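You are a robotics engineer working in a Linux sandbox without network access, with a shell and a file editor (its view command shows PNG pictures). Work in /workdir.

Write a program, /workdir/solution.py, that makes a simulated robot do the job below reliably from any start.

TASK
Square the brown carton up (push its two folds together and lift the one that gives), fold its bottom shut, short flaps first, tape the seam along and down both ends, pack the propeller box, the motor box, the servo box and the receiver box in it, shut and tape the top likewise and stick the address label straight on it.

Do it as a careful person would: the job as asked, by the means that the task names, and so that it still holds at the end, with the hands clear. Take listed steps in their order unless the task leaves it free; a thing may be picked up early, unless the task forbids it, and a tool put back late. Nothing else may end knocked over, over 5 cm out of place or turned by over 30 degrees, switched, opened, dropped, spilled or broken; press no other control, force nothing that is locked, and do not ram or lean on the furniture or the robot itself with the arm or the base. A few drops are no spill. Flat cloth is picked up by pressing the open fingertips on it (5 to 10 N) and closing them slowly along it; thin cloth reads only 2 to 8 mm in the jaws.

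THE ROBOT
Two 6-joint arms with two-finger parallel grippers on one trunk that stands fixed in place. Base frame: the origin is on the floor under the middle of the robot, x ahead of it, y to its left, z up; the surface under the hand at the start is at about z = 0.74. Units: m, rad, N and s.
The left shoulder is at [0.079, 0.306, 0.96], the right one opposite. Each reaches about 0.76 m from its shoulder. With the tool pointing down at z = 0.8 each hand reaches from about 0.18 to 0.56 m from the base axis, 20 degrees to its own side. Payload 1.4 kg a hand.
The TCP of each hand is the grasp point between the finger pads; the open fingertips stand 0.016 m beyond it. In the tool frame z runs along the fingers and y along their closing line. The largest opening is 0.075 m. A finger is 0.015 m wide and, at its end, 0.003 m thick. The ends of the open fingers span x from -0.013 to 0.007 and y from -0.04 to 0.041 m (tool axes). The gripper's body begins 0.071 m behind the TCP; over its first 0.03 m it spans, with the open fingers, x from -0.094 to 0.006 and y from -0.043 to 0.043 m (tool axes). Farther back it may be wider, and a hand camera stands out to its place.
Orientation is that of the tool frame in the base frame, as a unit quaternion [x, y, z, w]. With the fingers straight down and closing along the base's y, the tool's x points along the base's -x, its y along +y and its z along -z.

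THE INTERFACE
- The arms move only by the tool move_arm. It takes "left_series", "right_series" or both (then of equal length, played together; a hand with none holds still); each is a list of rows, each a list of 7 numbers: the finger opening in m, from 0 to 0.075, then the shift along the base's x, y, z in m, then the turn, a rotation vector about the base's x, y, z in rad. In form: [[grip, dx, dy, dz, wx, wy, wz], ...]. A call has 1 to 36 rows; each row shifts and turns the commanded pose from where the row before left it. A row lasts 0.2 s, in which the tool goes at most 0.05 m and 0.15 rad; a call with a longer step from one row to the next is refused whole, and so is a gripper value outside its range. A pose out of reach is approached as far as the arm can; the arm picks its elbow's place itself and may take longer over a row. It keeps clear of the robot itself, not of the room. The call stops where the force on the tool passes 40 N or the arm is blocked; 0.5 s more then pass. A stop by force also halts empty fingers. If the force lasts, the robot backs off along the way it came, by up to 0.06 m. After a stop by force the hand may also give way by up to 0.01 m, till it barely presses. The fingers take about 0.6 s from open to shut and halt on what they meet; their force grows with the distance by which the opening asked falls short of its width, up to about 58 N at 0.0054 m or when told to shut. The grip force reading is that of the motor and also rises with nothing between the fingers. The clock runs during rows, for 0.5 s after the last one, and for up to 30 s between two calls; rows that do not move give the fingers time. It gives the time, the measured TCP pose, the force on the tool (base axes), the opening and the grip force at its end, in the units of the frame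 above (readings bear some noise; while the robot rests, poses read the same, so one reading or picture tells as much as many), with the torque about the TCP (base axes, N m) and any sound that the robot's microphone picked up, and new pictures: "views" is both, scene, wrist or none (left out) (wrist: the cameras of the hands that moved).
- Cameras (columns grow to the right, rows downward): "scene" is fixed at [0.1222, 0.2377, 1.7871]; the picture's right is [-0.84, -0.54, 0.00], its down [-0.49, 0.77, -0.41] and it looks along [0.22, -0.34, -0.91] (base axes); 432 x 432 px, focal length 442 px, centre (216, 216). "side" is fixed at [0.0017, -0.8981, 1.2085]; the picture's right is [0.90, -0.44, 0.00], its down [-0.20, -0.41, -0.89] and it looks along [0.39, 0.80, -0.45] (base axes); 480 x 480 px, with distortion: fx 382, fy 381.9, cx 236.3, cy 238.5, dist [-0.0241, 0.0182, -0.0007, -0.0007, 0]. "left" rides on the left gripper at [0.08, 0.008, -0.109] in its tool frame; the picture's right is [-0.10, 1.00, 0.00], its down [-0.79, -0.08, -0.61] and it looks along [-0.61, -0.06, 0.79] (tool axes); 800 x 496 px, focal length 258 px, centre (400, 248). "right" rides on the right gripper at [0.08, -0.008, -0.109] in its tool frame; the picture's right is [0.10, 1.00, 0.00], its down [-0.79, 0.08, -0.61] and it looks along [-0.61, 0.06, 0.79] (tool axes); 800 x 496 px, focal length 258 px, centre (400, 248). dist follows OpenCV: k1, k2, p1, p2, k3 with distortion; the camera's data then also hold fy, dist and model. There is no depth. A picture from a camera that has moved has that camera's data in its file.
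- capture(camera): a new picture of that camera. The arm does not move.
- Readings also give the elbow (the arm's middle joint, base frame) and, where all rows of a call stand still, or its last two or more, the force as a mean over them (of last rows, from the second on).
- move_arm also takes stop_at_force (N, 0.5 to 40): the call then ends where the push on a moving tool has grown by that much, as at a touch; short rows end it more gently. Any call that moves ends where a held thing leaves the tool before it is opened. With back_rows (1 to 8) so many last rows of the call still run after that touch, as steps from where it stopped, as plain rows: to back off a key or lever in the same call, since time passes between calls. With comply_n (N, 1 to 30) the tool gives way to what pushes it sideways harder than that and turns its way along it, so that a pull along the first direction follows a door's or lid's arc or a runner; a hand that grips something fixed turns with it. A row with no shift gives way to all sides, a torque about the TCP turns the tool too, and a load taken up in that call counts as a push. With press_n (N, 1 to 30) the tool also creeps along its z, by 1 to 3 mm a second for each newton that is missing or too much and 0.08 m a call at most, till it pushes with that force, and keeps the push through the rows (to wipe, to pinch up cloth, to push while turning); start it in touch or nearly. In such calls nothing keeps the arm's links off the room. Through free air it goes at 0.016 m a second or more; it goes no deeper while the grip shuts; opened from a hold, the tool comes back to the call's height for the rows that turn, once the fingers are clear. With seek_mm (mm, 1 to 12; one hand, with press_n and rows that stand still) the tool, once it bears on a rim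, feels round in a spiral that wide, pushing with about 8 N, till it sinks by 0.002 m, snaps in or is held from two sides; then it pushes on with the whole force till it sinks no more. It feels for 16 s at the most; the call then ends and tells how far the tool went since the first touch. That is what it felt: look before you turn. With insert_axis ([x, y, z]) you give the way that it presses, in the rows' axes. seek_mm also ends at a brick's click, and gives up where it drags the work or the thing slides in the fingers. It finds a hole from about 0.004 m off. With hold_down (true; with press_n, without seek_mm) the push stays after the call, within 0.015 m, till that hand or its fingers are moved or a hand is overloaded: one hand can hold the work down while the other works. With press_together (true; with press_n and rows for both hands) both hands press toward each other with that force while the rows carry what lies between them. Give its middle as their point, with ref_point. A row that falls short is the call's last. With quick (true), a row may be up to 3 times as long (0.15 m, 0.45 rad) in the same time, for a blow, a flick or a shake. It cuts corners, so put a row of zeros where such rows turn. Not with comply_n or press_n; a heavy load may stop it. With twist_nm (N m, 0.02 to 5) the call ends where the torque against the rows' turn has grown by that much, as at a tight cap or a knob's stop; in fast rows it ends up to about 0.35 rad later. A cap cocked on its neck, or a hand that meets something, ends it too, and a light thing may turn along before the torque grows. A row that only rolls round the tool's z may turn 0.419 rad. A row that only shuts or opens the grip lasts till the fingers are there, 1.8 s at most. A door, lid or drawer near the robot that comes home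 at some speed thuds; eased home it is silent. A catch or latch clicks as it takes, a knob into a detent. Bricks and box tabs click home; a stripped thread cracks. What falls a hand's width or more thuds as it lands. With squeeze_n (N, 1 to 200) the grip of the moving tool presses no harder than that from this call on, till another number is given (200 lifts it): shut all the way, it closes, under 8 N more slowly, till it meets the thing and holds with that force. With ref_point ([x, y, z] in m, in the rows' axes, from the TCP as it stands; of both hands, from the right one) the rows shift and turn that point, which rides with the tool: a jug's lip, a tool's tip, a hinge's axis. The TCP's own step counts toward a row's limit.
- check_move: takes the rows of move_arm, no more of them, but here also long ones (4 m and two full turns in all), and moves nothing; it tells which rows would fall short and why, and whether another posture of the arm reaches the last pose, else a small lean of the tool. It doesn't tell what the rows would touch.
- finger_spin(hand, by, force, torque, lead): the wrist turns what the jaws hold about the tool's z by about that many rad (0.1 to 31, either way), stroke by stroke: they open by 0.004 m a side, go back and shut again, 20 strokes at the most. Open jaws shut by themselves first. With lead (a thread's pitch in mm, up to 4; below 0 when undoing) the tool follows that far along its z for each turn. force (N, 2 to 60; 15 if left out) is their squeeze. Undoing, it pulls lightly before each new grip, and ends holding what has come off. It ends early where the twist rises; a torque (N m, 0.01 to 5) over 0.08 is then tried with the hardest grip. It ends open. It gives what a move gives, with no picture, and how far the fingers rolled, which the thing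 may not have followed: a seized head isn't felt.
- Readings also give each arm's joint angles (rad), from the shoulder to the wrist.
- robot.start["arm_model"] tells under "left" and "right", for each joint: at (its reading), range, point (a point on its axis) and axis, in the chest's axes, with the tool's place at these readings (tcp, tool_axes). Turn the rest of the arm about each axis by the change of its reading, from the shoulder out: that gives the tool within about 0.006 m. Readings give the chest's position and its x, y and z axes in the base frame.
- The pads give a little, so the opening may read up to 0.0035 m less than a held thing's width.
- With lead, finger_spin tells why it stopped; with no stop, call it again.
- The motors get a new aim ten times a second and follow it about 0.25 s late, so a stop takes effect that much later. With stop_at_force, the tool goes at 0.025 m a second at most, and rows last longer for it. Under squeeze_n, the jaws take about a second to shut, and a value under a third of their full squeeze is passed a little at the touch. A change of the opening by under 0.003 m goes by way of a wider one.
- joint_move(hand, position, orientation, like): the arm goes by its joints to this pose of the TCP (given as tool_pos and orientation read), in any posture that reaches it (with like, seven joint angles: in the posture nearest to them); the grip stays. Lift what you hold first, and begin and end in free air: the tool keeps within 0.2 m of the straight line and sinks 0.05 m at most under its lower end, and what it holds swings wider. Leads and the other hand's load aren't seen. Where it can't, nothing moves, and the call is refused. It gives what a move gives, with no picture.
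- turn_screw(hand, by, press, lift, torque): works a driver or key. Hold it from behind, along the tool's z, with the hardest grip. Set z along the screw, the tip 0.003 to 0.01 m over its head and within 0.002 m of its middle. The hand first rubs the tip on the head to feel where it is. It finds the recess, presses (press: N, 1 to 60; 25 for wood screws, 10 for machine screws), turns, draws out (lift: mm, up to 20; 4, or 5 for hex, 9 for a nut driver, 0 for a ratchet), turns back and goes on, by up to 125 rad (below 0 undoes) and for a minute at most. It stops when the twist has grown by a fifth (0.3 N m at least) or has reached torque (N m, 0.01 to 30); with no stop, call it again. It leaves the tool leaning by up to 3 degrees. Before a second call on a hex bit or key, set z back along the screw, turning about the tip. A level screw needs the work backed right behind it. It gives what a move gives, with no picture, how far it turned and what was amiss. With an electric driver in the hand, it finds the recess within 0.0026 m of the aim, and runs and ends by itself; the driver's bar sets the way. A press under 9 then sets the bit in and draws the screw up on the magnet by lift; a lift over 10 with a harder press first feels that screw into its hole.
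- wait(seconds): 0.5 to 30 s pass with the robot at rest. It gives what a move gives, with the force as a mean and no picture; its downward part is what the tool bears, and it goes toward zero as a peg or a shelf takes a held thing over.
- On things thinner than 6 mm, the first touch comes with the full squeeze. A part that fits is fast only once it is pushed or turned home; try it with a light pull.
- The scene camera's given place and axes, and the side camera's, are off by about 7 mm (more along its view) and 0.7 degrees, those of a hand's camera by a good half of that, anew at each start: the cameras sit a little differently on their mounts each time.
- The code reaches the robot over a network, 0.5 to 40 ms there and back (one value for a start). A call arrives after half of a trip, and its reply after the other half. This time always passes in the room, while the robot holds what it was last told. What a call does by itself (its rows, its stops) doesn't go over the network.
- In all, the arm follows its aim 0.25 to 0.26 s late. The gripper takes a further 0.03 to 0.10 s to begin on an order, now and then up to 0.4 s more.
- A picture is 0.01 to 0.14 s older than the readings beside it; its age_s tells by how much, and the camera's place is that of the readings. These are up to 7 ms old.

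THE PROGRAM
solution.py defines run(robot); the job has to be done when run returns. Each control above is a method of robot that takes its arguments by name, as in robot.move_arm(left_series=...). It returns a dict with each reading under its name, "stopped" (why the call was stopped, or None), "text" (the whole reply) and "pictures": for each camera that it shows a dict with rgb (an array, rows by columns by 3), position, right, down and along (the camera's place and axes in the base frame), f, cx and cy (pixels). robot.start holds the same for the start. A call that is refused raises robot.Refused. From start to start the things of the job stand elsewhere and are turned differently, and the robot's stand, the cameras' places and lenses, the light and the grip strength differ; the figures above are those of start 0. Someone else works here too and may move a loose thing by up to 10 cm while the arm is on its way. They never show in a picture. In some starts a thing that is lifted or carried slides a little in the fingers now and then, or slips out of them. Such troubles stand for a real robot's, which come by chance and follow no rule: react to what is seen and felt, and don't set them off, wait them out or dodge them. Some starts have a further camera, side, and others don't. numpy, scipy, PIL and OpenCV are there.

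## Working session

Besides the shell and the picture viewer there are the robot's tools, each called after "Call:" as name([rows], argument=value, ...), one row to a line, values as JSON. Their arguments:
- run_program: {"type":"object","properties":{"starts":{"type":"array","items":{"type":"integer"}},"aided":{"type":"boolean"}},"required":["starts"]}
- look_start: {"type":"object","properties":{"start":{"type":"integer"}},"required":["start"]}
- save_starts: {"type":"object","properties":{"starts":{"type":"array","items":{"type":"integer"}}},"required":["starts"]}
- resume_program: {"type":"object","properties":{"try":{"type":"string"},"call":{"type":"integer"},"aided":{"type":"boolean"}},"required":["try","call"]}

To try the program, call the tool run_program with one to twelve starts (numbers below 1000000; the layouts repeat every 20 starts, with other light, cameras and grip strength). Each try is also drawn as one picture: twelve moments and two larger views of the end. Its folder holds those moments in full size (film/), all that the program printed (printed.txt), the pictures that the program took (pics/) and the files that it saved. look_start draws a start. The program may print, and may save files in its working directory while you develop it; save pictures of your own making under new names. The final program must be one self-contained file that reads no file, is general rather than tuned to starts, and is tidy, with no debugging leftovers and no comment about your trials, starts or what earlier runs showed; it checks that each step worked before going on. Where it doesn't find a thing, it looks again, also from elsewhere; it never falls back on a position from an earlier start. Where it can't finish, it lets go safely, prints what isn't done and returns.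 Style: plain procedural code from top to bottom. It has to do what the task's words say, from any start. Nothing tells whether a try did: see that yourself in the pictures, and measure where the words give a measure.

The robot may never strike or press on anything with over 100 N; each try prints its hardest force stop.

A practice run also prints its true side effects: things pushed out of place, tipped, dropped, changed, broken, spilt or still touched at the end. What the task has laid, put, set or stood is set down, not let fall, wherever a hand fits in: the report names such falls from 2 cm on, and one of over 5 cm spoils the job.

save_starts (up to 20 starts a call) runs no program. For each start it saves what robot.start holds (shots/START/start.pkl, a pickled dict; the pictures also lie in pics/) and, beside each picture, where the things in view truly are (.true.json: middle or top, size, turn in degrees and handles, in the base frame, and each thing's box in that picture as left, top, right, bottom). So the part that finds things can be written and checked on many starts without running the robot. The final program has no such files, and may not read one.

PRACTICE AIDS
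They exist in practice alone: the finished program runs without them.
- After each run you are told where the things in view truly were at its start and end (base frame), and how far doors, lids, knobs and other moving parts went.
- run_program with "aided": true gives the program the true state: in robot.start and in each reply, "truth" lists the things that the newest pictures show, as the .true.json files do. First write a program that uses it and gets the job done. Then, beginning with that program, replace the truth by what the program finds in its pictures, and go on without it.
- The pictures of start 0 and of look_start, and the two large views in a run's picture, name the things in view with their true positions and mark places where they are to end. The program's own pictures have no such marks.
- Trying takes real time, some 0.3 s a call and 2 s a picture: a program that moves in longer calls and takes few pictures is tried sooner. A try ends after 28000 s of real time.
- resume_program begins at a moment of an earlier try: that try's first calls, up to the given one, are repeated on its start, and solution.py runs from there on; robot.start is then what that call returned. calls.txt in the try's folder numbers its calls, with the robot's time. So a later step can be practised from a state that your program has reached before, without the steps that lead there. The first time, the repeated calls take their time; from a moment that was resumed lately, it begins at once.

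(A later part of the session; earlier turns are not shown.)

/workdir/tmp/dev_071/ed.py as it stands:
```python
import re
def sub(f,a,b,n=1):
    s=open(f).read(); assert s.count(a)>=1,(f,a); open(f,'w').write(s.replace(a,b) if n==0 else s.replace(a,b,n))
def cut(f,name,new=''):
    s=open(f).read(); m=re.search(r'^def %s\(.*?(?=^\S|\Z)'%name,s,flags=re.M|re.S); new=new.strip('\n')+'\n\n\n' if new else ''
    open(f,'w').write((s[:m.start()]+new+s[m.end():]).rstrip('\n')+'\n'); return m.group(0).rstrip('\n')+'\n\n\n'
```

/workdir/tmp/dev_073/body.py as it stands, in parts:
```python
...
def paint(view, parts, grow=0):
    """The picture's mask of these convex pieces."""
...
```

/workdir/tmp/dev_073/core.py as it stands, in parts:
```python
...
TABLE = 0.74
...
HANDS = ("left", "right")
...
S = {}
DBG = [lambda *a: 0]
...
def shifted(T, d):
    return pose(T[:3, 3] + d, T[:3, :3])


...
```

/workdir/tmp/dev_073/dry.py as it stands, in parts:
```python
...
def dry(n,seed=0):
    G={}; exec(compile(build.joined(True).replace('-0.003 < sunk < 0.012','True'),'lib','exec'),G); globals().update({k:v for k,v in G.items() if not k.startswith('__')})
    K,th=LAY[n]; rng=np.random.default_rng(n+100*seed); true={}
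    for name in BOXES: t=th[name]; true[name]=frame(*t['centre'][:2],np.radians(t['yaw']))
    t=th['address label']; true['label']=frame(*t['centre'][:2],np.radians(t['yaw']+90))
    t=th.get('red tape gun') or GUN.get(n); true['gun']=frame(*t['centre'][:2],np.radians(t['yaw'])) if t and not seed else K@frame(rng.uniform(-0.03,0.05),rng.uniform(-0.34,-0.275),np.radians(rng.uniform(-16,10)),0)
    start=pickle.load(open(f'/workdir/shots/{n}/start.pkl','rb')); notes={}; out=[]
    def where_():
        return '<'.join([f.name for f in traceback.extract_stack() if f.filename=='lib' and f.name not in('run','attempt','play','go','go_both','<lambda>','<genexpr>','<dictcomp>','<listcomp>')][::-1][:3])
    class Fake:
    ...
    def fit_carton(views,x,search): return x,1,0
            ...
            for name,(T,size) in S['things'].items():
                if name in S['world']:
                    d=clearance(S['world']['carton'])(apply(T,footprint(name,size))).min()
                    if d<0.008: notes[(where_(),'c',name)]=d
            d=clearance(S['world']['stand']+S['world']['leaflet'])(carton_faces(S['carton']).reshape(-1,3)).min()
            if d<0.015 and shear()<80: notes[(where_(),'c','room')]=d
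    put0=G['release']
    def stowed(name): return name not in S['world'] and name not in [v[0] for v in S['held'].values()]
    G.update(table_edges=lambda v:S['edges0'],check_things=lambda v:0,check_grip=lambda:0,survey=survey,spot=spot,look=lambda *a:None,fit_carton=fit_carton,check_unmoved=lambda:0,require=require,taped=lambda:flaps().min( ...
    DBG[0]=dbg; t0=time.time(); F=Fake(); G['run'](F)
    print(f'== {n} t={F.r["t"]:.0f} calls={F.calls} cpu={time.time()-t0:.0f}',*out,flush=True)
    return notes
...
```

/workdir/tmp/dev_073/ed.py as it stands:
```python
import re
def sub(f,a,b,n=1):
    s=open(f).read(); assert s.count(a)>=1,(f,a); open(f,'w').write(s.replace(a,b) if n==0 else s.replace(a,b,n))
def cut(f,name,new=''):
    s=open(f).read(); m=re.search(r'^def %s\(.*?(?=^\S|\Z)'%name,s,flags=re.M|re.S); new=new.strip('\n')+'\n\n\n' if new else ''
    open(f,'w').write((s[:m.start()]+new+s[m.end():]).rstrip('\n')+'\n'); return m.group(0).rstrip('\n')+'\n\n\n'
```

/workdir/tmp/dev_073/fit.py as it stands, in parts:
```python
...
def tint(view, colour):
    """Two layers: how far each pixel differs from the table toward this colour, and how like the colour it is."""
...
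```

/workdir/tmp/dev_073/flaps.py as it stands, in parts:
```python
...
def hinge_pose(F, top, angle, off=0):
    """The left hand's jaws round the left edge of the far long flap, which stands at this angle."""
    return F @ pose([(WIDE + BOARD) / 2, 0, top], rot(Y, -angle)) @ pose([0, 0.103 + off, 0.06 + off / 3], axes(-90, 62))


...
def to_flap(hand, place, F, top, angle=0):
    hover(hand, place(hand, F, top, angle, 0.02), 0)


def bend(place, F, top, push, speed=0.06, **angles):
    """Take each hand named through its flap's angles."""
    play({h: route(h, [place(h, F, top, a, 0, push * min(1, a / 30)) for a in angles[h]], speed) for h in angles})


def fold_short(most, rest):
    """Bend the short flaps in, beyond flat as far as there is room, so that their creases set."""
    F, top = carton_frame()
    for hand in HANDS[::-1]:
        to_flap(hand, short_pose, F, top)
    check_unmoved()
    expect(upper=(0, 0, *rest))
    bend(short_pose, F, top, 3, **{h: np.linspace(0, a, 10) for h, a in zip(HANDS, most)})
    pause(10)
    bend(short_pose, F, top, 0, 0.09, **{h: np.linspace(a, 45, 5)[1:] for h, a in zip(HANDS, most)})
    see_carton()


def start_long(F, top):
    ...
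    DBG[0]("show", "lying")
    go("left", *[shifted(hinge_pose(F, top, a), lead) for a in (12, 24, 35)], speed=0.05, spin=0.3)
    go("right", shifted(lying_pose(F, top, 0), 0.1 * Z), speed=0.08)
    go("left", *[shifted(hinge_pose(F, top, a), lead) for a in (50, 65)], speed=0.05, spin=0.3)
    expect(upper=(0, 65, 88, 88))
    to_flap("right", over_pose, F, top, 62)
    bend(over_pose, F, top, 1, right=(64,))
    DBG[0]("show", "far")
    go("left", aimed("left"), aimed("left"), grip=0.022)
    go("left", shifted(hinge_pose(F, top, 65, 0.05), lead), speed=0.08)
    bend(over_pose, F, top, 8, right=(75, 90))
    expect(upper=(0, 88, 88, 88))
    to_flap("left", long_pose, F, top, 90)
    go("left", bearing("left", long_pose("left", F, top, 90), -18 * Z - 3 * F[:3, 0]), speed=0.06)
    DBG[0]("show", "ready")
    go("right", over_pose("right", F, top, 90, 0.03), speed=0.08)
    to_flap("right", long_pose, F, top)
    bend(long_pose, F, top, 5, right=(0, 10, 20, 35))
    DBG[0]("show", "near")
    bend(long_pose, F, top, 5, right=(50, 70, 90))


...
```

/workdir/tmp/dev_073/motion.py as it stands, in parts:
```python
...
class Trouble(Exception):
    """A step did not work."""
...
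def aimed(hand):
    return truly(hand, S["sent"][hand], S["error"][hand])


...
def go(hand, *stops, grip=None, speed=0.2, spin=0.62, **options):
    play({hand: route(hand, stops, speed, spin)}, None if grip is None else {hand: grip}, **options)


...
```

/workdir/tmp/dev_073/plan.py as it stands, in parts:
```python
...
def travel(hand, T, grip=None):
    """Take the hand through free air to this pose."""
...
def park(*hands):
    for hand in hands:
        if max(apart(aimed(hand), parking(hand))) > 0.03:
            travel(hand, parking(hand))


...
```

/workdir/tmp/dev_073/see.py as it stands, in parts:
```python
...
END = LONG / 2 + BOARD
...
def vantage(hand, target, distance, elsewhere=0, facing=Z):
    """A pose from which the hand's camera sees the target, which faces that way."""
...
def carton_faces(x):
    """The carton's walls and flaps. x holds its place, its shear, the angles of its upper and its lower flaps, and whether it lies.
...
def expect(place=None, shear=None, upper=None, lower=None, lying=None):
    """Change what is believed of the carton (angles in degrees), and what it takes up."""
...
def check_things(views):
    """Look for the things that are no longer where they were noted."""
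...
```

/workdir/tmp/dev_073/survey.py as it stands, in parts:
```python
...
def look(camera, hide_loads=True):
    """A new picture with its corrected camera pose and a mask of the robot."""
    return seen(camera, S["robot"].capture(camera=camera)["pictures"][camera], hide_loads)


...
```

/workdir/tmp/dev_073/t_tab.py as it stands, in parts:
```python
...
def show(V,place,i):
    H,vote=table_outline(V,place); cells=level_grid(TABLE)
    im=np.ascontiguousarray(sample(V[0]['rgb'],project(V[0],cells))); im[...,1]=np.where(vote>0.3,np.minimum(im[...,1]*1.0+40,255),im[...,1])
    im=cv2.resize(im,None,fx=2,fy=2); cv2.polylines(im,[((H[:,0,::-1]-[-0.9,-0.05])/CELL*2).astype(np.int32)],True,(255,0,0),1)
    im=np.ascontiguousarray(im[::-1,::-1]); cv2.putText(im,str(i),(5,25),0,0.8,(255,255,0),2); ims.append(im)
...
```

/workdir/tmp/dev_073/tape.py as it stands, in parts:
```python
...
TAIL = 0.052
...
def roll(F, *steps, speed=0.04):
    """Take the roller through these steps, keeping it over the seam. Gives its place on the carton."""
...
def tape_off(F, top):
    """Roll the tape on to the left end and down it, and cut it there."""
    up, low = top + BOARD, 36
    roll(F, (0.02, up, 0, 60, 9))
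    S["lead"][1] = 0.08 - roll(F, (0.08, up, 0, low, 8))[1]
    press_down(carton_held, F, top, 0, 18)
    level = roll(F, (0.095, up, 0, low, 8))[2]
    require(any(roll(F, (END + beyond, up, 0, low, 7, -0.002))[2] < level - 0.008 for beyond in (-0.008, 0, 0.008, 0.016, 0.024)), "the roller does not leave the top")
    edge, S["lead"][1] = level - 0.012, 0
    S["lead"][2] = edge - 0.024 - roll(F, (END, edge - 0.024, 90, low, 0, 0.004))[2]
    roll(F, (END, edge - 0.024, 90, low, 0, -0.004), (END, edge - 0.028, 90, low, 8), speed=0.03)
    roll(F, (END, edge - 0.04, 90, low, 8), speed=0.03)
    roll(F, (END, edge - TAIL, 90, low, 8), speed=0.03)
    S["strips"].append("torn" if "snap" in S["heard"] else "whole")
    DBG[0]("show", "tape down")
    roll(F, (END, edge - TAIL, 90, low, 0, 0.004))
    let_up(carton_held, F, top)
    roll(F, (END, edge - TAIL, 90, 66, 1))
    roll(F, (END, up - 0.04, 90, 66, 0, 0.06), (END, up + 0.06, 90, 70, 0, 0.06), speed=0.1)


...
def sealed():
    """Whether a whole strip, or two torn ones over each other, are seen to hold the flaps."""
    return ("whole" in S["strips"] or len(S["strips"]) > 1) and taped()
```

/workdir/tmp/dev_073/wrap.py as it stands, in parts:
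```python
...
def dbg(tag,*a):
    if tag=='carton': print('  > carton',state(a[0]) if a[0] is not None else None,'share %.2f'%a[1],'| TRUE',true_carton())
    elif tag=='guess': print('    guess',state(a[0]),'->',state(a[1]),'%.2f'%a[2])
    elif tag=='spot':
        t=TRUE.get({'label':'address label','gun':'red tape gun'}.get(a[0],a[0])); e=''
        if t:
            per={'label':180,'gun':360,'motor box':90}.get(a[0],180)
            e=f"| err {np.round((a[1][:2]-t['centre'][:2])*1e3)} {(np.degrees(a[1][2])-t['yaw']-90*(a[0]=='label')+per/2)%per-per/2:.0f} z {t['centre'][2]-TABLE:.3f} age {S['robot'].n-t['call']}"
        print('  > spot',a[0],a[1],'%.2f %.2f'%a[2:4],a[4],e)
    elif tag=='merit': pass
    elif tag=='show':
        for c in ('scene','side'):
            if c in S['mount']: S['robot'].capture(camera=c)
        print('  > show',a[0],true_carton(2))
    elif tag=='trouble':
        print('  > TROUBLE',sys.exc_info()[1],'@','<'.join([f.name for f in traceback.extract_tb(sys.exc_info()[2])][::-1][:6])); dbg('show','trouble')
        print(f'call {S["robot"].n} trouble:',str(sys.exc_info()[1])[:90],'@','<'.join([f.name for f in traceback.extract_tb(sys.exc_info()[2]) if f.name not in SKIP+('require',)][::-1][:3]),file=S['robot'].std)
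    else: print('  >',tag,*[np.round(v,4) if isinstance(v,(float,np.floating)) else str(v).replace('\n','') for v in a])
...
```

```bash
cd /workdir/dev; python3 - <<'E'
from ed import *
cut('see.py','see_carton','''
def card_area(views, x):
    """The area by which card outweighs table and paper where these views should show the carton."""
    area = 0
    for view in views:
        card, table, paper = (tint(view, colour)[..., 1][paint(view, carton_faces(x)) > view["hidden"]].sum() for colour in ("brown", "table", "white"))
        area += (card - table - paper) * (np.linalg.norm(view["T"][:3, 3] - np.r_[x[:2], TABLE + 0.08]) / view["f"]) ** 2
    return area


def best_fit(views):
    """Of the states expected of the carton, the one that suits these views best, and the share of its outline that they show."""
    guesses = [x for k, x in enumerate(S["guesses"]) if all(np.abs(x - newer).max() > 0.02 for newer in S["guesses"][:k])]
    best = (None, 0, -np.inf)
    for search in (False, True):
        for x in guesses:
            if not search or best[1] < 0.75:
                fitted, share, _ = fit_carton(views, x, search)
                merit = share + 10 * card_area(views, fitted)
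                DBG[0]("guess", x, fitted, share, merit)
                best = (fitted, share, merit) if merit > best[2] + 0.05 else best
    return best[:2]


def see_carton():
    """Measure the carton from three sides, and tell which of the states expected of it since the last look it is in. Gives the views."""
    for k in range(3):
        for hand in HANDS:
            travel(hand, vantage(hand, np.r_[S["carton"][:2], TABLE + 0.08], 0.38, k))
        views = [look(hand) for hand in HANDS]
        park(*HANDS)
        views.insert(0, look("scene"))
        x, share = best_fit(views)
        DBG[0]("carton", x, share)
        if share > 0.5 - 0.075 * k:
            S["carton"], S["guesses"] = x, []
            expect()
            check_things(views)
            return views
    raise Trouble("the carton is not found as it should be")
''')
sub('wrap.py',"'%.2f'%a[2])","'%.2f %.2f'%a[2:4])")
sub('dry.py',"fit_carton=fit_carton,","fit_carton=fit_carton,card_area=lambda *a:0,")
sub('tape.py','''    S["lead"][2] = edge - 0.024 - roll(F, (END, edge - 0.024, 90, low, 0, 0.004))[2]
''','''    for off in (0.004, 0.014, 0.024):
        sag = edge - 0.024 - roll(F, (END, edge - 0.004, 90, low, 0, off + 0.012), (END, edge - 0.024, 90, low, 0, off))[2]
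        if sag > -0.008:
            break
    S["lead"][2] = sag
''')
sub('tape.py','''    roll(F, (END, edge - TAIL, 90, low, 8), speed=0.03)
    S["strips"].append("torn" if "snap" in S["heard"] else "whole")
''','''    tail = edge - roll(F, (END, edge - TAIL, 90, low, 8), speed=0.03)[2]
    S["strips"].append("flawed" if "snap" in S["heard"] or tail < 0.03 else "whole")
''')
sub('tape.py',"or two torn ones over each other","or two flawed ones over each other")
sub('flaps.py','''    go("left", aimed("left"), aimed("left"), grip=0.022)
    go("left", shifted(hinge_pose(F, top, 65, 0.05), lead), speed=0.08)
    bend(over_pose, F, top, 8, right=(75, 90))
''','''    go("left", *[shifted(hinge_pose(F, top, a), lead) for a in (67, 69)], grip=0.02)
    bend(over_pose, F, top, 3, right=(72,))
    go("left", shifted(hinge_pose(F, top, 69, 0.05), lead), speed=0.08)
    bend(over_pose, F, top, 8, right=(80, 90))
''')
E
./G 073_start98 640 662 | cut -c1-220; ./G 073_start96 | grep -A3 "MARK 9"
```

```text
  > show ready yaw -58 tilt 90 BB=90 FB=90 FT=35 LB=90 LT=88 LW=88 RB=90 RT=83
#642 t=1074 start_long<fold_long R e=1,-2,-0 a=0 F=0,0,-2 g=0.0 
#643 t=1080 travel<hover R e=-4,-2,1 a=2 F=1,-1,1 g=0.0 
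#644 t=1081 settle<hover R e=-1,-1,3 a=1 F=1,-0,1 g=0.0 
#645 t=1081 settle<hover R e=0,-1,3 a=1 F=1,0,1 g=0.0 
#646 t=1084 bend<start_long R e=-2,-4,1 a=1 F=-2,1,-1 g=0.0 
  > show near mid 0.314 -0.189 0.052 yaw -58 tilt 90 BB=90 FB=90 FT=35 LB=90 LT=88 LW=88 RT=83
#649 t=1086 bend<start_long R e=12,5,13 a=5 F=-6,-4,14 g=0.0 
  > show both mid 0.324 -0.185 0.061 yaw -56 tilt 84 BB=90 FB=90 FT=25 LB=90 LT=88 LW=88 RB=90 RT=80
#652 t=1111 fold_long<long_flaps 
#653 t=1114 bend<fold_long L e=1,3,-6 a=2 F=-3,1,1 g=0.0 R e=1,0,2 a=1 F=2,-0,1 g=0.0 
#654 t=1118 travel<see_carton L e=1,-3,-3 a=2 F=0,1,-2 g=0.0 
#655 t=1119 travel<see_carton R e=12,-4,-0 a=3 F=-2,-0,-0 g=0.0 
#658 t=1123 travel<park L e=4,1,-3 a=2 F=2,1,1 g=0.0 
#659 t=1126 travel<park R e=2,2,3 a=2 F=-1,1,-0 g=0.0 
    guess 0.388 -0.164 yaw 28.8 sh 3 up [52 52 88 88] lo [90 90 90 90]  -> 0.362 -0.180 yaw 39.9 sh 3 up [54 53 88 88] lo [90 90 90 90]  0.22
    guess 0.388 -0.164 yaw 28.8 sh 3 up [ 0 88 88 88] lo [90 90 90 90]  -> 0.363 -0.171 yaw 37.4 sh 3 up [ 0 88 88 88] lo [90 90 90 90]  0.08
    guess 0.388 -0.164 yaw 28.8 sh 3 up [ 0 65 88 88] lo [90 90 90 90]  -> 0.359 -0.174 yaw 39.9 sh 3 up [ 0 57 88 88] lo [90 90 90 90]  0.19
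    guess 0.388 -0.164 yaw 28.8 sh 3 up [ 3 -1 61 80] lo [90 90 90 90]  -> 0.403 -0.153 yaw 22.1 sh 3 up [ 1  4 61 80] lo [90 90 90 90]  0.04
    guess 0.388 -0.164 yaw 28.8 sh 3 up [52 52 88 88] lo [90 90 90 90]  -> 0.334 -0.181 yaw 39.6 sh 3 up [80 59 88 88] lo [90 90 90 90]  0.62
    guess 0.388 -0.164 yaw 28.8 sh 3 up [ 0 88 88 88] lo [90 90 90 90]  -> 0.334 -0.181 yaw 39.6 sh 3 up [ 4 85 88 88] lo [90 90 90 90]  0.68
    guess 0.388 -0.164 yaw 28.8 sh 3 up [ 0 65 88 88] lo [90 90 90 90]  -> 0.334 -0.181 yaw 39.6 sh 3 up [ 4 69 88 88] lo [90 90 90 90]  0.63
    guess 0.388 -0.164 yaw 28.8 sh 3 up [ 3 -1 61 80] lo [90 90 90 90]  -> 0.334 -0.180 yaw 39.6 sh 3 up [ 4  4 59 80] lo [90 90 90 90]  0.65
  > carton 0.334 -0.181 yaw 39.6 sh 3 up [ 4 85 88 88] lo [90 90 90 90]  share 0.68 | TRUE mid 0.334 -0.185 0.052 yaw -50 tilt 90 BB=90 FB=90 FT=24 LT=88 LW=88 RB=90 RT=80
Trouble: the long flaps do not lie over the short ones
  > TROUBLE the long flaps do not lie over the short ones @ require<long_flaps<attempt
  > show trouble mid 0.334 -0.185 0.052 yaw -50 tilt 90 BB=90 FB=90 FT=24 LT=88 RB=90 RT=80
559== MARK 9 fold the top's long flaps: call 559 t=988 wall 1137 cpu 116
566  > pinched 0.0028
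575  > show lying mid 0.370 -0.159 0.052 yaw -60 tilt 90 BB=90 FB=90 LB=90 LT=91 LW=88 RB=90 RT=100
584  > show far mid 0.371 -0.164 0.052 yaw -61 tilt 90 FB=90 FT=64 LB=90 LT=89 LW=88 RB=90 RT=87
```

```bash
cd /workdir/dev; python3 - <<'E'
from ed import *
sub('flaps.py','''    to_flap("right", long_pose, F, top)
    bend(long_pose, F, top, 5, right=(0, 10, 20, 35))
''','''    to_flap("right", long_pose, F, top)
    bend(long_pose, F, top, 5, right=(0, 10, 20, 35))
''')
E
./D "0 8" "18 17"; python3 build.py dev - 0
```

```text
== 0 t=1254 calls=583 cpu=94 gun:r(180, 0, 0)->[ 240 -640]-10 pro:r(0, 0, 0)->[ 480 -600]90 mot:l(180, 0, 0)->[280  60]30 rec:r(180, 0, 0)->[ 200 -520]60 [0,0] [12,0] TROUBLE Trouble: no whole strip covers the seam and both ends @require<require<tape<attempt ser:l(180, 0, 0)->[300  80]30 TROUBLE Trouble: no whole strip covers the seam and both ends @require<require<tape<attempt (-20,90)
== 8 t=1228 calls=583 cpu=93 gun:r(180, -15, 0)->[ 260 -500]-0 pro:r(180, 0, 0)->[ 480 -480]90 [0,-6] [-6,6] TROUBLE Trouble: no whole strip covers the seam and both ends @require<require<tape<attempt mot:l(90, 0, 0)->[260  80]30 ser:l(180, 0, 0)->[240 100]90 rec:l(180, 0, 0)->[280  80]30 TROUBLE Trouble: no whole strip covers the seam and both ends @require<require<tape<attempt (-20,90)
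== 18 t=1209 calls=567 cpu=88 gun:r(180, 0, 0)->[ 200 -520]-0 pro:r(180, 0, 0)->[ 480 -540]-0 mot:l(90, 0, 0)->[260 120]-0 [0,0] [6,0] TROUBLE Trouble: no whole strip covers the seam and both ends @require<require<tape<attempt ser:l(0, 0, 0)->[260  80]60 TROUBLE Trouble: no whole strip covers the seam and both ends @require<require<tape<attempt (0,90)
== 17 t=1183 calls=541 cpu=215 gun:r(180, 0, 0)->[ 280 -580]-0 [6,-6] TROUBLE Trouble: no whole strip covers the seam and both ends @require<require<tape<attempt mot:l(0, 0, 0)->[340 140]-0 ser:l(0, 0, 0)->[300  60]60 TROUBLE Trouble: no whole strip covers the seam and both ends @require<require<tape<attempt (0,90)
let_up<tape_off<tape_seam b arms 0:1 8:1
let_up<tape_off<tape_seam b arms 18:1 17:1
lower<stow<pack r carton 0:-5 8:-5
lower<stow<pack r carton 18:-5 17:-5
press_down<tape_off<tape_seam b arms 0:1 8:0
press_down<tape_off<tape_seam b arms 18:1 17:1
release<put<move l motor box 0:-1 8:-1
release<put<move l motor box 18:-1 17:-1
release<put<move l receiver box 8:-0
release<put<move l servo box 0:-1 8:-1
release<put<move l servo box 18:-1 17:-1
release<put<move r gun 8:-6
release<put<move r propeller box 0:-1 8:-1
release<put<move r propeller box 18:-1
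release<put<move r receiver box 0:-0
release<stow<pack r carton 17:-5
release<stow<pack r carton 8:-5
take<move<make_room r stand 8:-2
2398 lines
```

```bash
cd /workdir/dev; sed -i "s/.replace('-0.003 < sunk < 0.012','True')/.replace('-0.003 < sunk < 0.012','True').replace('tail < 0.03','False')/" dry.py; cp -r /workdir/dev /workdir/tmp/dev_074
```

```text
(no output)
```

Call:
run_program(starts=[100,101,102,103,104,105,106,107,108,109,110,111], aided=true)

```text
start 100: the program ran to its end; ended at 1543 s after 890 calls; force stops 0; side effects: none; picture: runs/074_start100/film.png
truly, at the start (base frame, m): brown carton middle [0.351, -0.188, 0.742], turned -103.0 degrees; propeller box middle [0.527, -0.315, 0.757], turned -105.0 degrees; brown carton inside top [0.307, -0.179, 0.828], turned -103.0 degrees; motor box middle [0.255, -0.001, 0.76], turned -68.0 degrees; servo box middle [0.357, 0.136, 0.758], turned -91.0 degrees; receiver box middle [0.425, 0.016, 0.753], turned 159.0 degrees; address label middle [0.531, 0.043, 0.815], turned -103.0 degrees; brown carton left wall middle [0.359, -0.154, 0.749], turned to 2.0 degrees (shut 90.0, open 0.0); brown carton front bottom flap middle [0.259, -0.168, 0.742], turned to 0.0 degrees (shut 90.0, open 0.0); brown carton left bottom flap middle [0.271, -0.134, 0.749], turned to 0.0 degrees (shut 90.0, open 0.0); brown carton back wall middle [0.314, -0.354, 0.752], turned to 178.0 degrees (shut 90.0, open 0.0); brown carton left top flap middle [0.446, -0.174, 0.749], turned to 0.0 degrees (shut 90.0, open 0.0); brown carton front top flap middle [0.443, -0.209, 0.742], turned to 0.0 degrees (shut 90.0, open 0.0); brown carton back bottom flap middle [0.222, -0.334, 0.752], turned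 to 0.0 degrees (shut 90.0, open 0.0); brown carton back top flap middle [0.405, -0.375, 0.752], turned to 0.0 degrees (shut 90.0, open 0.0); brown carton right wall middle [0.306, -0.389, 0.745], turned to 2.0 degrees (shut 90.0, open 0.0)
truly, at the end (base frame, m): brown carton middle [0.476, -0.14, 0.792], turned -64.0 degrees; address label middle [0.434, -0.158, 0.845], turned -155.0 degrees; red tape gun middle [0.25, -0.646, 0.769], turned -11.0 degrees; brown carton right top flap middle [0.432, -0.252, 0.839], turned to 90.0 degrees (shut 90.0, open 0.0); brown carton right wall middle [0.452, -0.29, 0.792], turned to 87.8 degrees (shut 90.0, open 0.0); brown carton back wall middle [0.322, -0.221, 0.792], turned to 92.2 degrees (shut 90.0, open 0.0); brown carton back top flap middle [0.361, -0.202, 0.843], turned to 89.9 degrees (shut 90.0, open 0.0); brown carton front top flap middle [0.437, -0.159, 0.843], turned to 90.2 degrees (shut 90.0, open 0.0); brown carton left top flap middle [0.366, -0.109, 0.839], turned to 90.0 degrees (shut 90.0, open 0.0)
truly, parts that move: brown carton left wall turns from 90 (shut) to 0 (open) degrees: 2 at the start, 2 to 135 on the way, 87.8 at the end; brown carton front bottom flap turns from 90 (shut) to 0 (open) degrees: 0 at the start, -1.5 to 90.3 on the way, 90 at the end; brown carton left bottom flap turns from 90 (shut) to 0 (open) degrees: 0 at the start, -21.4 to 149.6 on the way, 89.8 at the end; brown carton back wall turns from 90 (shut) to 0 (open) degrees: 178 at the start, 45 to 178 on the way, 92.2 at the end; brown carton left top flap turns from 90 (shut) to 0 (open) degrees: 0 at the start, 0 to 92.4 on the way, 90 at the end; brown carton front top flap turns from 90 (shut) to 0 (open) degrees: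 0 at the start, -1 to 90.3 on the way, 90.2 at the end; brown carton back bottom flap turns from 90 (shut) to 0 (open) degrees: 0 at the start, -0.3 to 90.3 on the way, 90 at the end; brown carton back top flap turns from 90 (shut) to 0 (open) degrees: 0 at the start, -0.3 to 90.3 on the way, 89.9 at the end
call 745 trouble: no whole strip covers the seam and both ends @ tape
end: call 890 t 1541.6 wall 2392 mid 0.399 -0.180 0.052 yaw -64 tilt 90 BT=90 FT=90 LT=90 LW=88 RT=90

start 101: the program ran to its end; ended at 1420 s after 798 calls; force stops 0; side effects: none; picture: runs/074_start101/film.png
truly, at the start (base frame, m): brown carton middle [0.351, 0.012, 0.742], turned -103.0 degrees; propeller box middle [0.527, -0.115, 0.757], turned -105.0 degrees; brown carton inside top [0.307, 0.021, 0.828], turned -103.0 degrees; motor box middle [0.291, 0.357, 0.76], turned -96.0 degrees; servo box middle [0.386, 0.182, 0.758], turned -29.0 degrees; receiver box middle [0.397, 0.271, 0.753], turned -80.0 degrees; address label middle [0.531, 0.243, 0.815], turned -103.0 degrees; brown carton back bottom flap middle [0.222, -0.134, 0.752], turned to 0.0 degrees (shut 90.0, open 0.0); brown carton back wall middle [0.314, -0.154, 0.752], turned to 178.0 degrees (shut 90.0, open 0.0); brown carton front bottom flap middle [0.259, 0.032, 0.742], turned to 0.0 degrees (shut 90.0, open 0.0); brown carton left bottom flap middle [0.271, 0.066, 0.749], turned to 0.0 degrees (shut 90.0, open 0.0); brown carton left wall middle [0.359, 0.046, 0.749], turned to 2.0 degrees (shut 90.0, open 0.0); brown carton back top flap middle [0.405, -0.175, 0.752], turned to 0.0 degrees (shut 90.0, open 0.0); brown carton front top flap middle [0.443, -0.009, 0.742],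 turned to 0.0 degrees (shut 90.0, open 0.0); brown carton left top flap middle [0.446, 0.026, 0.749], turned to 0.0 degrees (shut 90.0, open 0.0); label feeder middle [0.557, 0.237, 0.777], turned -103.0 degrees
truly, at the end (base frame, m): brown carton middle [0.471, -0.106, 0.792], turned -65.0 degrees; address label middle [0.43, -0.125, 0.845], turned -154.0 degrees; red tape gun middle [0.305, -0.474, 0.769], turned 10.0 degrees; brown carton right top flap middle [0.427, -0.217, 0.839], turned to 90.0 degrees (shut 90.0, open 0.0); brown carton right wall middle [0.446, -0.256, 0.792], turned to 87.9 degrees (shut 90.0, open 0.0); washing basket middle [0.394, -0.752, 0.775], turned 167.0 degrees; brown carton back wall middle [0.317, -0.185, 0.792], turned to 92.1 degrees (shut 90.0, open 0.0); brown carton back top flap middle [0.356, -0.167, 0.843], turned to 90.0 degrees (shut 90.0, open 0.0); folded t-shirt middle [0.013, -0.727, 0.769], turned 169.0 degrees; label feeder middle [0.557, 0.237, 0.777], turned -103.0 degrees; folded t-shirt middle [0.022, -0.732, 0.749], turned 166.0 degrees; brown carton back bottom flap middle [0.356, -0.167, 0.742], turned to 90.0 degrees (shut 90.0, open 0.0); brown carton front top flap middle [0.432, -0.124, 0.843], turned to 90.2 degrees (shut 90.0, open 0.0)
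truly, parts that move: brown carton back bottom flap turns from 90 (shut) to 0 (open) degrees: 0 at the start, -0.6 to 90.3 on the way, 90 at the end; brown carton back wall turns from 90 (shut) to 0 (open) degrees: 178 at the start, 45 to 178 on the way, 92.1 at the end; brown carton front bottom flap turns from 90 (shut) to 0 (open) degrees: 0 at the start, -1.5 to 90.3 on the way, 90 at the end; brown carton left bottom flap turns from 90 (shut) to 0 (open) degrees: 0 at the start, -20.7 to 150.4 on the way, 89.7 at the end; brown carton left wall turns from 90 (shut) to 0 (open) degrees: 2 at the start, 2 to 135 on the way, 87.9 at the end; brown carton back top flap turns from 90 (shut) to 0 (open) degrees: 0 at the start, -0.1 to 90.3 on the way, 90 at the end; brown carton front top flap turns from 90 (shut) to 0 (open) degrees: 0 at the start, -1.5 to 90.3 on the way, 90.2 at the end; brown carton left top flap turns from 90 (shut) to 0 (open) degrees: 0 at the start, 0 to 93.8 on the way, 90 at the end
end: call 798 t 1418.7 wall 2123 mid 0.394 -0.145 0.052 yaw -65 tilt 90 BT=90 FT=90 LT=90 LW=88 RT=90

start 102: the program ran to its end; ended at 1369 s after 751 calls; force stops 0; side effects: none; picture: runs/074_start102/film.png
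truly, at the start (base frame, m): brown carton middle [0.401, -0.038, 0.742], turned -103.0 degrees; propeller box middle [0.577, -0.165, 0.757], turned -105.0 degrees; brown carton inside top [0.357, -0.029, 0.828], turned -103.0 degrees; motor box middle [0.305, 0.18, 0.76], turned 82.0 degrees; servo box middle [0.456, 0.267, 0.758], turned -66.0 degrees; receiver box middle [0.465, 0.155, 0.753], turned 115.0 degrees; address label middle [0.581, 0.193, 0.815], turned -103.0 degrees; red tape gun middle [0.34, -0.461, 0.769], turned -3.0 degrees; brown carton right wall middle [0.356, -0.239, 0.745], turned to 2.0 degrees (shut 90.0, open 0.0); brown carton right bottom flap middle [0.268, -0.219, 0.745], turned to -0.0 degrees (shut 90.0, open 0.0); brown carton back wall middle [0.364, -0.204, 0.752], turned to 178.0 degrees (shut 90.0, open 0.0); brown carton right top flap middle [0.444, -0.258, 0.745], turned to -0.0 degrees (shut 90.0, open 0.0); brown carton back bottom flap middle [0.272, -0.184, 0.752], turned to 0.0 degrees (shut 90.0, open 0.0); brown carton back top flap middle [0.455, -0.225, 0.752], turned to 0.0 degrees (shut 90.0, open 0.0); folded t-shirt middle [0.063, -0.777, 0.769], turned 169.0 degrees; folded t-shirt middle [0.072, -0.782, 0.749], turned 166.0 degrees
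truly, at the end (base frame, m): brown carton middle [0.471, -0.102, 0.792], turned -65.0 degrees; address label middle [0.428, -0.126, 0.845], turned -155.0 degrees; red tape gun middle [0.274, -0.508, 0.769], turned 0.0 degrees; brown carton right top flap middle [0.426, -0.214, 0.839], turned to 90.0 degrees (shut 90.0, open 0.0); brown carton right wall middle [0.446, -0.252, 0.792], turned to 87.7 degrees (shut 90.0, open 0.0); brown carton back wall middle [0.317, -0.182, 0.792], turned to 92.3 degrees (shut 90.0, open 0.0); brown carton back top flap middle [0.356, -0.164, 0.843], turned to 90.0 degrees (shut 90.0, open 0.0); folded t-shirt middle [0.063, -0.777, 0.769], turned 169.0 degrees; folded t-shirt middle [0.072, -0.782, 0.749], turned 166.0 degrees; washing basket middle [0.444, -0.802, 0.775], turned 167.0 degrees; brown carton back bottom flap middle [0.356, -0.164, 0.742], turned to 90.0 degrees (shut 90.0, open 0.0); brown carton front top flap middle [0.432, -0.121, 0.843], turned to 90.2 degrees (shut 90.0, open 0.0)
truly, parts that move: brown carton right wall turns from 90 (shut) to 0 (open) degrees: 2 at the start, 2 to 135 on the way, 87.7 at the end; brown carton right bottom flap turns from 90 (shut) to 0 (open) degrees: -0 at the start, -1.4 to 148.4 on the way, 89.8 at the end; brown carton back wall turns from 90 (shut) to 0 (open) degrees: 178 at the start, 45 to 178 on the way, 92.3 at the end; brown carton right top flap turns from 90 (shut) to 0 (open) degrees: -0 at the start, -0 to 131.5 on the way, 90 at the end; brown carton back bottom flap turns from 90 (shut) to 0 (open) degrees: 0 at the start, 0 to 90.3 on the way, 90 at the end; brown carton back top flap turns from 90 (shut) to 0 (open) degrees: 0 at the start, -0.7 to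 90.3 on the way, 90 at the end; brown carton left bottom flap turns from 90 (shut) to 0 (open) degrees: 0 at the start, -20.8 to 148.9 on the way, 89.8 at the end; brown carton left wall turns from 90 (shut) to 0 (open) degrees: 2 at the start, 2 to 135 on the way, 87.7 at the end
end: call 751 t 1367.1 wall 2070 mid 0.394 -0.142 0.052 yaw -65 tilt 90 BT=90 FT=90 LT=90 LW=88 RT=90

start 103: the program ran to its end; ended at 1396 s after 780 calls; force stops 0; side effects: none; picture: runs/074_start103/film.png
truly, at the start (base frame, m): brown carton middle [0.467, -0.09, 0.742], turned -109.0 degrees; propeller box middle [0.627, -0.215, 0.757], turned -105.0 degrees; brown carton inside top [0.424, -0.076, 0.828], turned -109.0 degrees; motor box middle [0.373, 0.153, 0.76], turned 88.0 degrees; servo box middle [0.468, 0.234, 0.758], turned -178.0 degrees; receiver box middle [0.479, 0.101, 0.753], turned 39.0 degrees; address label middle [0.668, 0.096, 0.815], turned -81.0 degrees; brown carton back bottom flap middle [0.323, -0.221, 0.752], turned to 0.0 degrees (shut 90.0, open 0.0); brown carton front bottom flap middle [0.378, -0.06, 0.742], turned to 0.0 degrees (shut 90.0, open 0.0); brown carton left bottom flap middle [0.393, -0.028, 0.749], turned to 0.0 degrees (shut 90.0, open 0.0); brown carton back wall middle [0.412, -0.251, 0.752], turned to 178.0 degrees (shut 90.0, open 0.0); brown carton left wall middle [0.478, -0.057, 0.749], turned to 2.0 degrees (shut 90.0, open 0.0); brown carton back top flap middle [0.5, -0.282, 0.752], turned to 0.0 degrees (shut 90.0, open 0.0); brown carton front top flap middle [0.555, -0.121, 0.742], turned to 0.0 degrees (shut 90.0, open 0.0); brown carton left top flap middle [0.563, -0.086, 0.749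], turned to 0.0 degrees (shut 90.0, open 0.0); red tape gun middle [0.357, -0.515, 0.769], turned -2.0 degrees
truly, at the end (base frame, m): brown carton middle [0.471, -0.129, 0.792], turned -67.0 degrees; address label middle [0.427, -0.143, 0.845], turned -159.0 degrees; red tape gun middle [0.344, -0.455, 0.769], turned 38.0 degrees; brown carton right top flap middle [0.423, -0.24, 0.839], turned to 90.0 degrees (shut 90.0, open 0.0); brown carton right wall middle [0.441, -0.279, 0.792], turned to 87.8 degrees (shut 90.0, open 0.0); brown carton back top flap middle [0.354, -0.187, 0.843], turned to 90.0 degrees (shut 90.0, open 0.0); brown carton back wall middle [0.314, -0.204, 0.792], turned to 92.2 degrees (shut 90.0, open 0.0); folded t-shirt middle [0.113, -0.827, 0.769], turned 169.0 degrees; brown carton front top flap middle [0.431, -0.147, 0.843], turned to 90.3 degrees (shut 90.0, open 0.0); folded t-shirt middle [0.122, -0.832, 0.749], turned 166.0 degrees; brown carton left top flap middle [0.363, -0.094, 0.839], turned to 90.0 degrees (shut 90.0, open 0.0)
truly, parts that move: brown carton back bottom flap turns from 90 (shut) to 0 (open) degrees: 0 at the start, -0.4 to 90.3 on the way, 90 at the end; brown carton front bottom flap turns from 90 (shut) to 0 (open) degrees: 0 at the start, -1.5 to 90.3 on the way, 90 at the end; brown carton left bottom flap turns from 90 (shut) to 0 (open) degrees: 0 at the start, -21.4 to 150.5 on the way, 89.8 at the end; brown carton back wall turns from 90 (shut) to 0 (open) degrees: 178 at the start, 45 to 178 on the way, 92.2 at the end; brown carton left wall turns from 90 (shut) to 0 (open) degrees: 2 at the start, 2 to 135 on the way, 87.8 at the end; brown carton back top flap turns from 90 (shut)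 to 0 (open) degrees: 0 at the start, -0.3 to 90.3 on the way, 90 at the end; brown carton front top flap turns from 90 (shut) to 0 (open) degrees: 0 at the start, -1.5 to 90.3 on the way, 90.3 at the end; brown carton left top flap turns from 90 (shut) to 0 (open) degrees: 0 at the start, 0 to 99.6 on the way, 90 at the end
end: call 780 t 1394.2 wall 2088 mid 0.392 -0.166 0.052 yaw -67 tilt 90 BT=90 FB=90 FT=90 LT=90 LW=88 RT=90

start 104: the program ran to its end; ended at 1431 s after 812 calls; force stops 1, the hardest at 40 N; side effects: none; picture: runs/074_start104/film.png
truly, at the start (base frame, m): brown carton middle [0.309, -0.138, 0.742], turned -98.0 degrees; propeller box middle [0.517, -0.166, 0.757], turned -112.0 degrees; brown carton inside top [0.265, -0.132, 0.828], turned -98.0 degrees; motor box middle [0.308, 0.058, 0.76], turned -105.0 degrees; servo box middle [0.384, 0.044, 0.758], turned -103.0 degrees; receiver box middle [0.338, 0.188, 0.753], turned -91.0 degrees; address label middle [0.549, 0.084, 0.815], turned -116.0 degrees; brown carton back wall middle [0.286, -0.306, 0.752], turned to 178.0 degrees (shut 90.0, open 0.0); brown carton back top flap middle [0.379, -0.319, 0.752], turned to 0.0 degrees (shut 90.0, open 0.0); brown carton front top flap middle [0.402, -0.151, 0.742], turned to 0.0 degrees (shut 90.0, open 0.0); brown carton left wall middle [0.314, -0.103, 0.749], turned to 2.0 degrees (shut 90.0, open 0.0); brown carton left top flap middle [0.403, -0.115, 0.749], turned to 0.0 degrees (shut 90.0, open 0.0); brown carton right wall middle [0.281, -0.341, 0.745], turned to 2.0 degrees (shut 90.0, open 0.0); brown carton back bottom flap middle [0.193, -0.293, 0.752], turned to 0.0 degrees (shut 90.0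, open 0.0); brown carton front bottom flap middle [0.216, -0.125, 0.742], turned to 0.0 degrees (shut 90.0, open 0.0); brown carton left bottom flap middle [0.225, -0.091, 0.749], turned to 0.0 degrees (shut 90.0, open 0.0)
truly, at the end (base frame, m): brown carton middle [0.459, -0.129, 0.792], turned -65.0 degrees; address label middle [0.418, -0.152, 0.845], turned -155.0 degrees; red tape gun middle [0.24, -0.599, 0.769], turned -11.0 degrees; brown carton right top flap middle [0.414, -0.24, 0.839], turned to 90.0 degrees (shut 90.0, open 0.0); brown carton right wall middle [0.433, -0.279, 0.792], turned to 88.0 degrees (shut 90.0, open 0.0); brown carton back top flap middle [0.343, -0.19, 0.843], turned to 89.8 degrees (shut 90.0, open 0.0); brown carton back wall middle [0.304, -0.208, 0.792], turned to 92.0 degrees (shut 90.0, open 0.0); brown carton front top flap middle [0.42, -0.147, 0.843], turned to 90.2 degrees (shut 90.0, open 0.0); brown carton left top flap middle [0.349, -0.097, 0.839], turned to 89.9 degrees (shut 90.0, open 0.0)
truly, parts that move: brown carton back wall turns from 90 (shut) to 0 (open) degrees: 178 at the start, 45 to 178 on the way, 92 at the end; brown carton back top flap turns from 90 (shut) to 0 (open) degrees: 0 at the start, -0.2 to 90.3 on the way, 89.8 at the end; brown carton front top flap turns from 90 (shut) to 0 (open) degrees: 0 at the start, -1.5 to 90.3 on the way, 90.2 at the end; brown carton left wall turns from 90 (shut) to 0 (open) degrees: 2 at the start, 2 to 135 on the way, 88 at the end; brown carton left top flap turns from 90 (shut) to 0 (open) degrees: 0 at the start, 0 to 97.3 on the way, 89.9 at the end; brown carton right wall turns from 90 (shut) to 0 (open) degrees: 2 at the start, 2 to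 135 on the way, 88 at the end; brown carton back bottom flap turns from 90 (shut) to 0 (open) degrees: 0 at the start, -0.3 to 90.3 on the way, 90 at the end; brown carton front bottom flap turns from 90 (shut) to 0 (open) degrees: 0 at the start, -1.5 to 90.3 on the way, 90 at the end
call 748 trouble: stopped in row 1 (left hand): the force on the tool passed its limit at 40 N (the readings @ peel<stick_label
end: call 812 t 1429.4 wall 2200 mid 0.382 -0.168 0.052 yaw -65 tilt 90 BT=90 FT=90 LT=90 LW=88 RT=90

start 105: the program ran to its end; ended at 1353 s after 769 calls; force stops 0; side effects: none; picture: runs/074_start105/film.png
truly, at the start (base frame, m): brown carton middle [0.337, -0.112, 0.742], turned -91.0 degrees; propeller box middle [0.527, -0.215, 0.757], turned -105.0 degrees; brown carton inside top [0.292, -0.111, 0.828], turned -91.0 degrees; motor box middle [0.33, 0.063, 0.76], turned -108.0 degrees; servo box middle [0.4, 0.243, 0.758], turned -6.0 degrees; receiver box middle [0.415, 0.123, 0.753], turned 101.0 degrees; address label middle [0.551, 0.176, 0.815], turned -120.0 degrees; brown carton left wall middle [0.337, -0.076, 0.749], turned to 2.0 degrees (shut 90.0, open 0.0); brown carton left bottom flap middle [0.247, -0.076, 0.749], turned to 0.0 degrees (shut 90.0, open 0.0); brown carton front bottom flap middle [0.243, -0.111, 0.742], turned to 0.0 degrees (shut 90.0, open 0.0); brown carton left top flap middle [0.427, -0.077, 0.749], turned to 0.0 degrees (shut 90.0, open 0.0); brown carton front top flap middle [0.43, -0.113, 0.742], turned to 0.0 degrees (shut 90.0, open 0.0); brown carton back wall middle [0.335, -0.281, 0.752], turned to 178.0 degrees (shut 90.0, open 0.0); brown carton back bottom flap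 middle [0.241, -0.281, 0.752], turned to 0.0 degrees (shut 90.0, open 0.0); brown carton back top flap middle [0.429, -0.282, 0.752], turned to 0.0 degrees (shut 90.0, open 0.0); brown carton right wall middle [0.335, -0.317, 0.745], turned to 2.0 degrees (shut 90.0, open 0.0)
truly, at the end (base frame, m): brown carton middle [0.48, -0.125, 0.792], turned -64.0 degrees; address label middle [0.441, -0.147, 0.845], turned -154.0 degrees; red tape gun middle [0.295, -0.567, 0.769], turned -1.0 degrees; brown carton right top flap middle [0.436, -0.237, 0.839], turned to 89.9 degrees (shut 90.0, open 0.0); brown carton right wall middle [0.456, -0.276, 0.792], turned to 87.8 degrees (shut 90.0, open 0.0); brown carton back wall middle [0.326, -0.207, 0.792], turned to 92.2 degrees (shut 90.0, open 0.0); brown carton back top flap middle [0.365, -0.188, 0.843], turned to 89.8 degrees (shut 90.0, open 0.0); brown carton front top flap middle [0.441, -0.144, 0.843], turned to 90.2 degrees (shut 90.0, open 0.0); brown carton left top flap middle [0.37, -0.095, 0.839], turned to 89.9 degrees (shut 90.0, open 0.0); washing basket middle [0.394, -0.852, 0.775], turned 167.0 degrees; label feeder middle [0.574, 0.163, 0.777], turned -120.0 degrees
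truly, parts that move: brown carton left wall turns from 90 (shut) to 0 (open) degrees: 2 at the start, 2 to 135 on the way, 87.8 at the end; brown carton left bottom flap turns from 90 (shut) to 0 (open) degrees: 0 at the start, -21.4 to 147.9 on the way, 89.8 at the end; brown carton front bottom flap turns from 90 (shut) to 0 (open) degrees: 0 at the start, -1.5 to 90.3 on the way, 90 at the end; brown carton left top flap turns from 90 (shut) to 0 (open) degrees: 0 at the start, 0 to 93.6 on the way, 89.9 at the end; brown carton front top flap turns from 90 (shut) to 0 (open) degrees: 0 at the start, -1.5 to 90.3 on the way, 90.2 at the end; brown carton back wall turns from 90 (shut) to 0 (open) degrees: 178 at the start, 45 to 178 on the way, 92.2 at the end; brown carton back bottom flap turns from 90 (shut) to 0 (open) degrees: 0 at the start, -1.5 to 90.3 on the way, 90 at the end; brown carton back top flap turns from 90 (shut) to 0 (open) degrees: 0 at the start, -0.1 to 90.3 on the way, 89.8 at the end
end: call 769 t 1351.9 wall 2106 mid 0.403 -0.166 0.052 yaw -64 tilt 90 BB=90 BT=90 FT=90 LT=90 LW=88 RT=90

start 106: the program ran to its end; ended at 1383 s after 758 calls; force stops 0; side effects: none; picture: runs/074_start106/film.png
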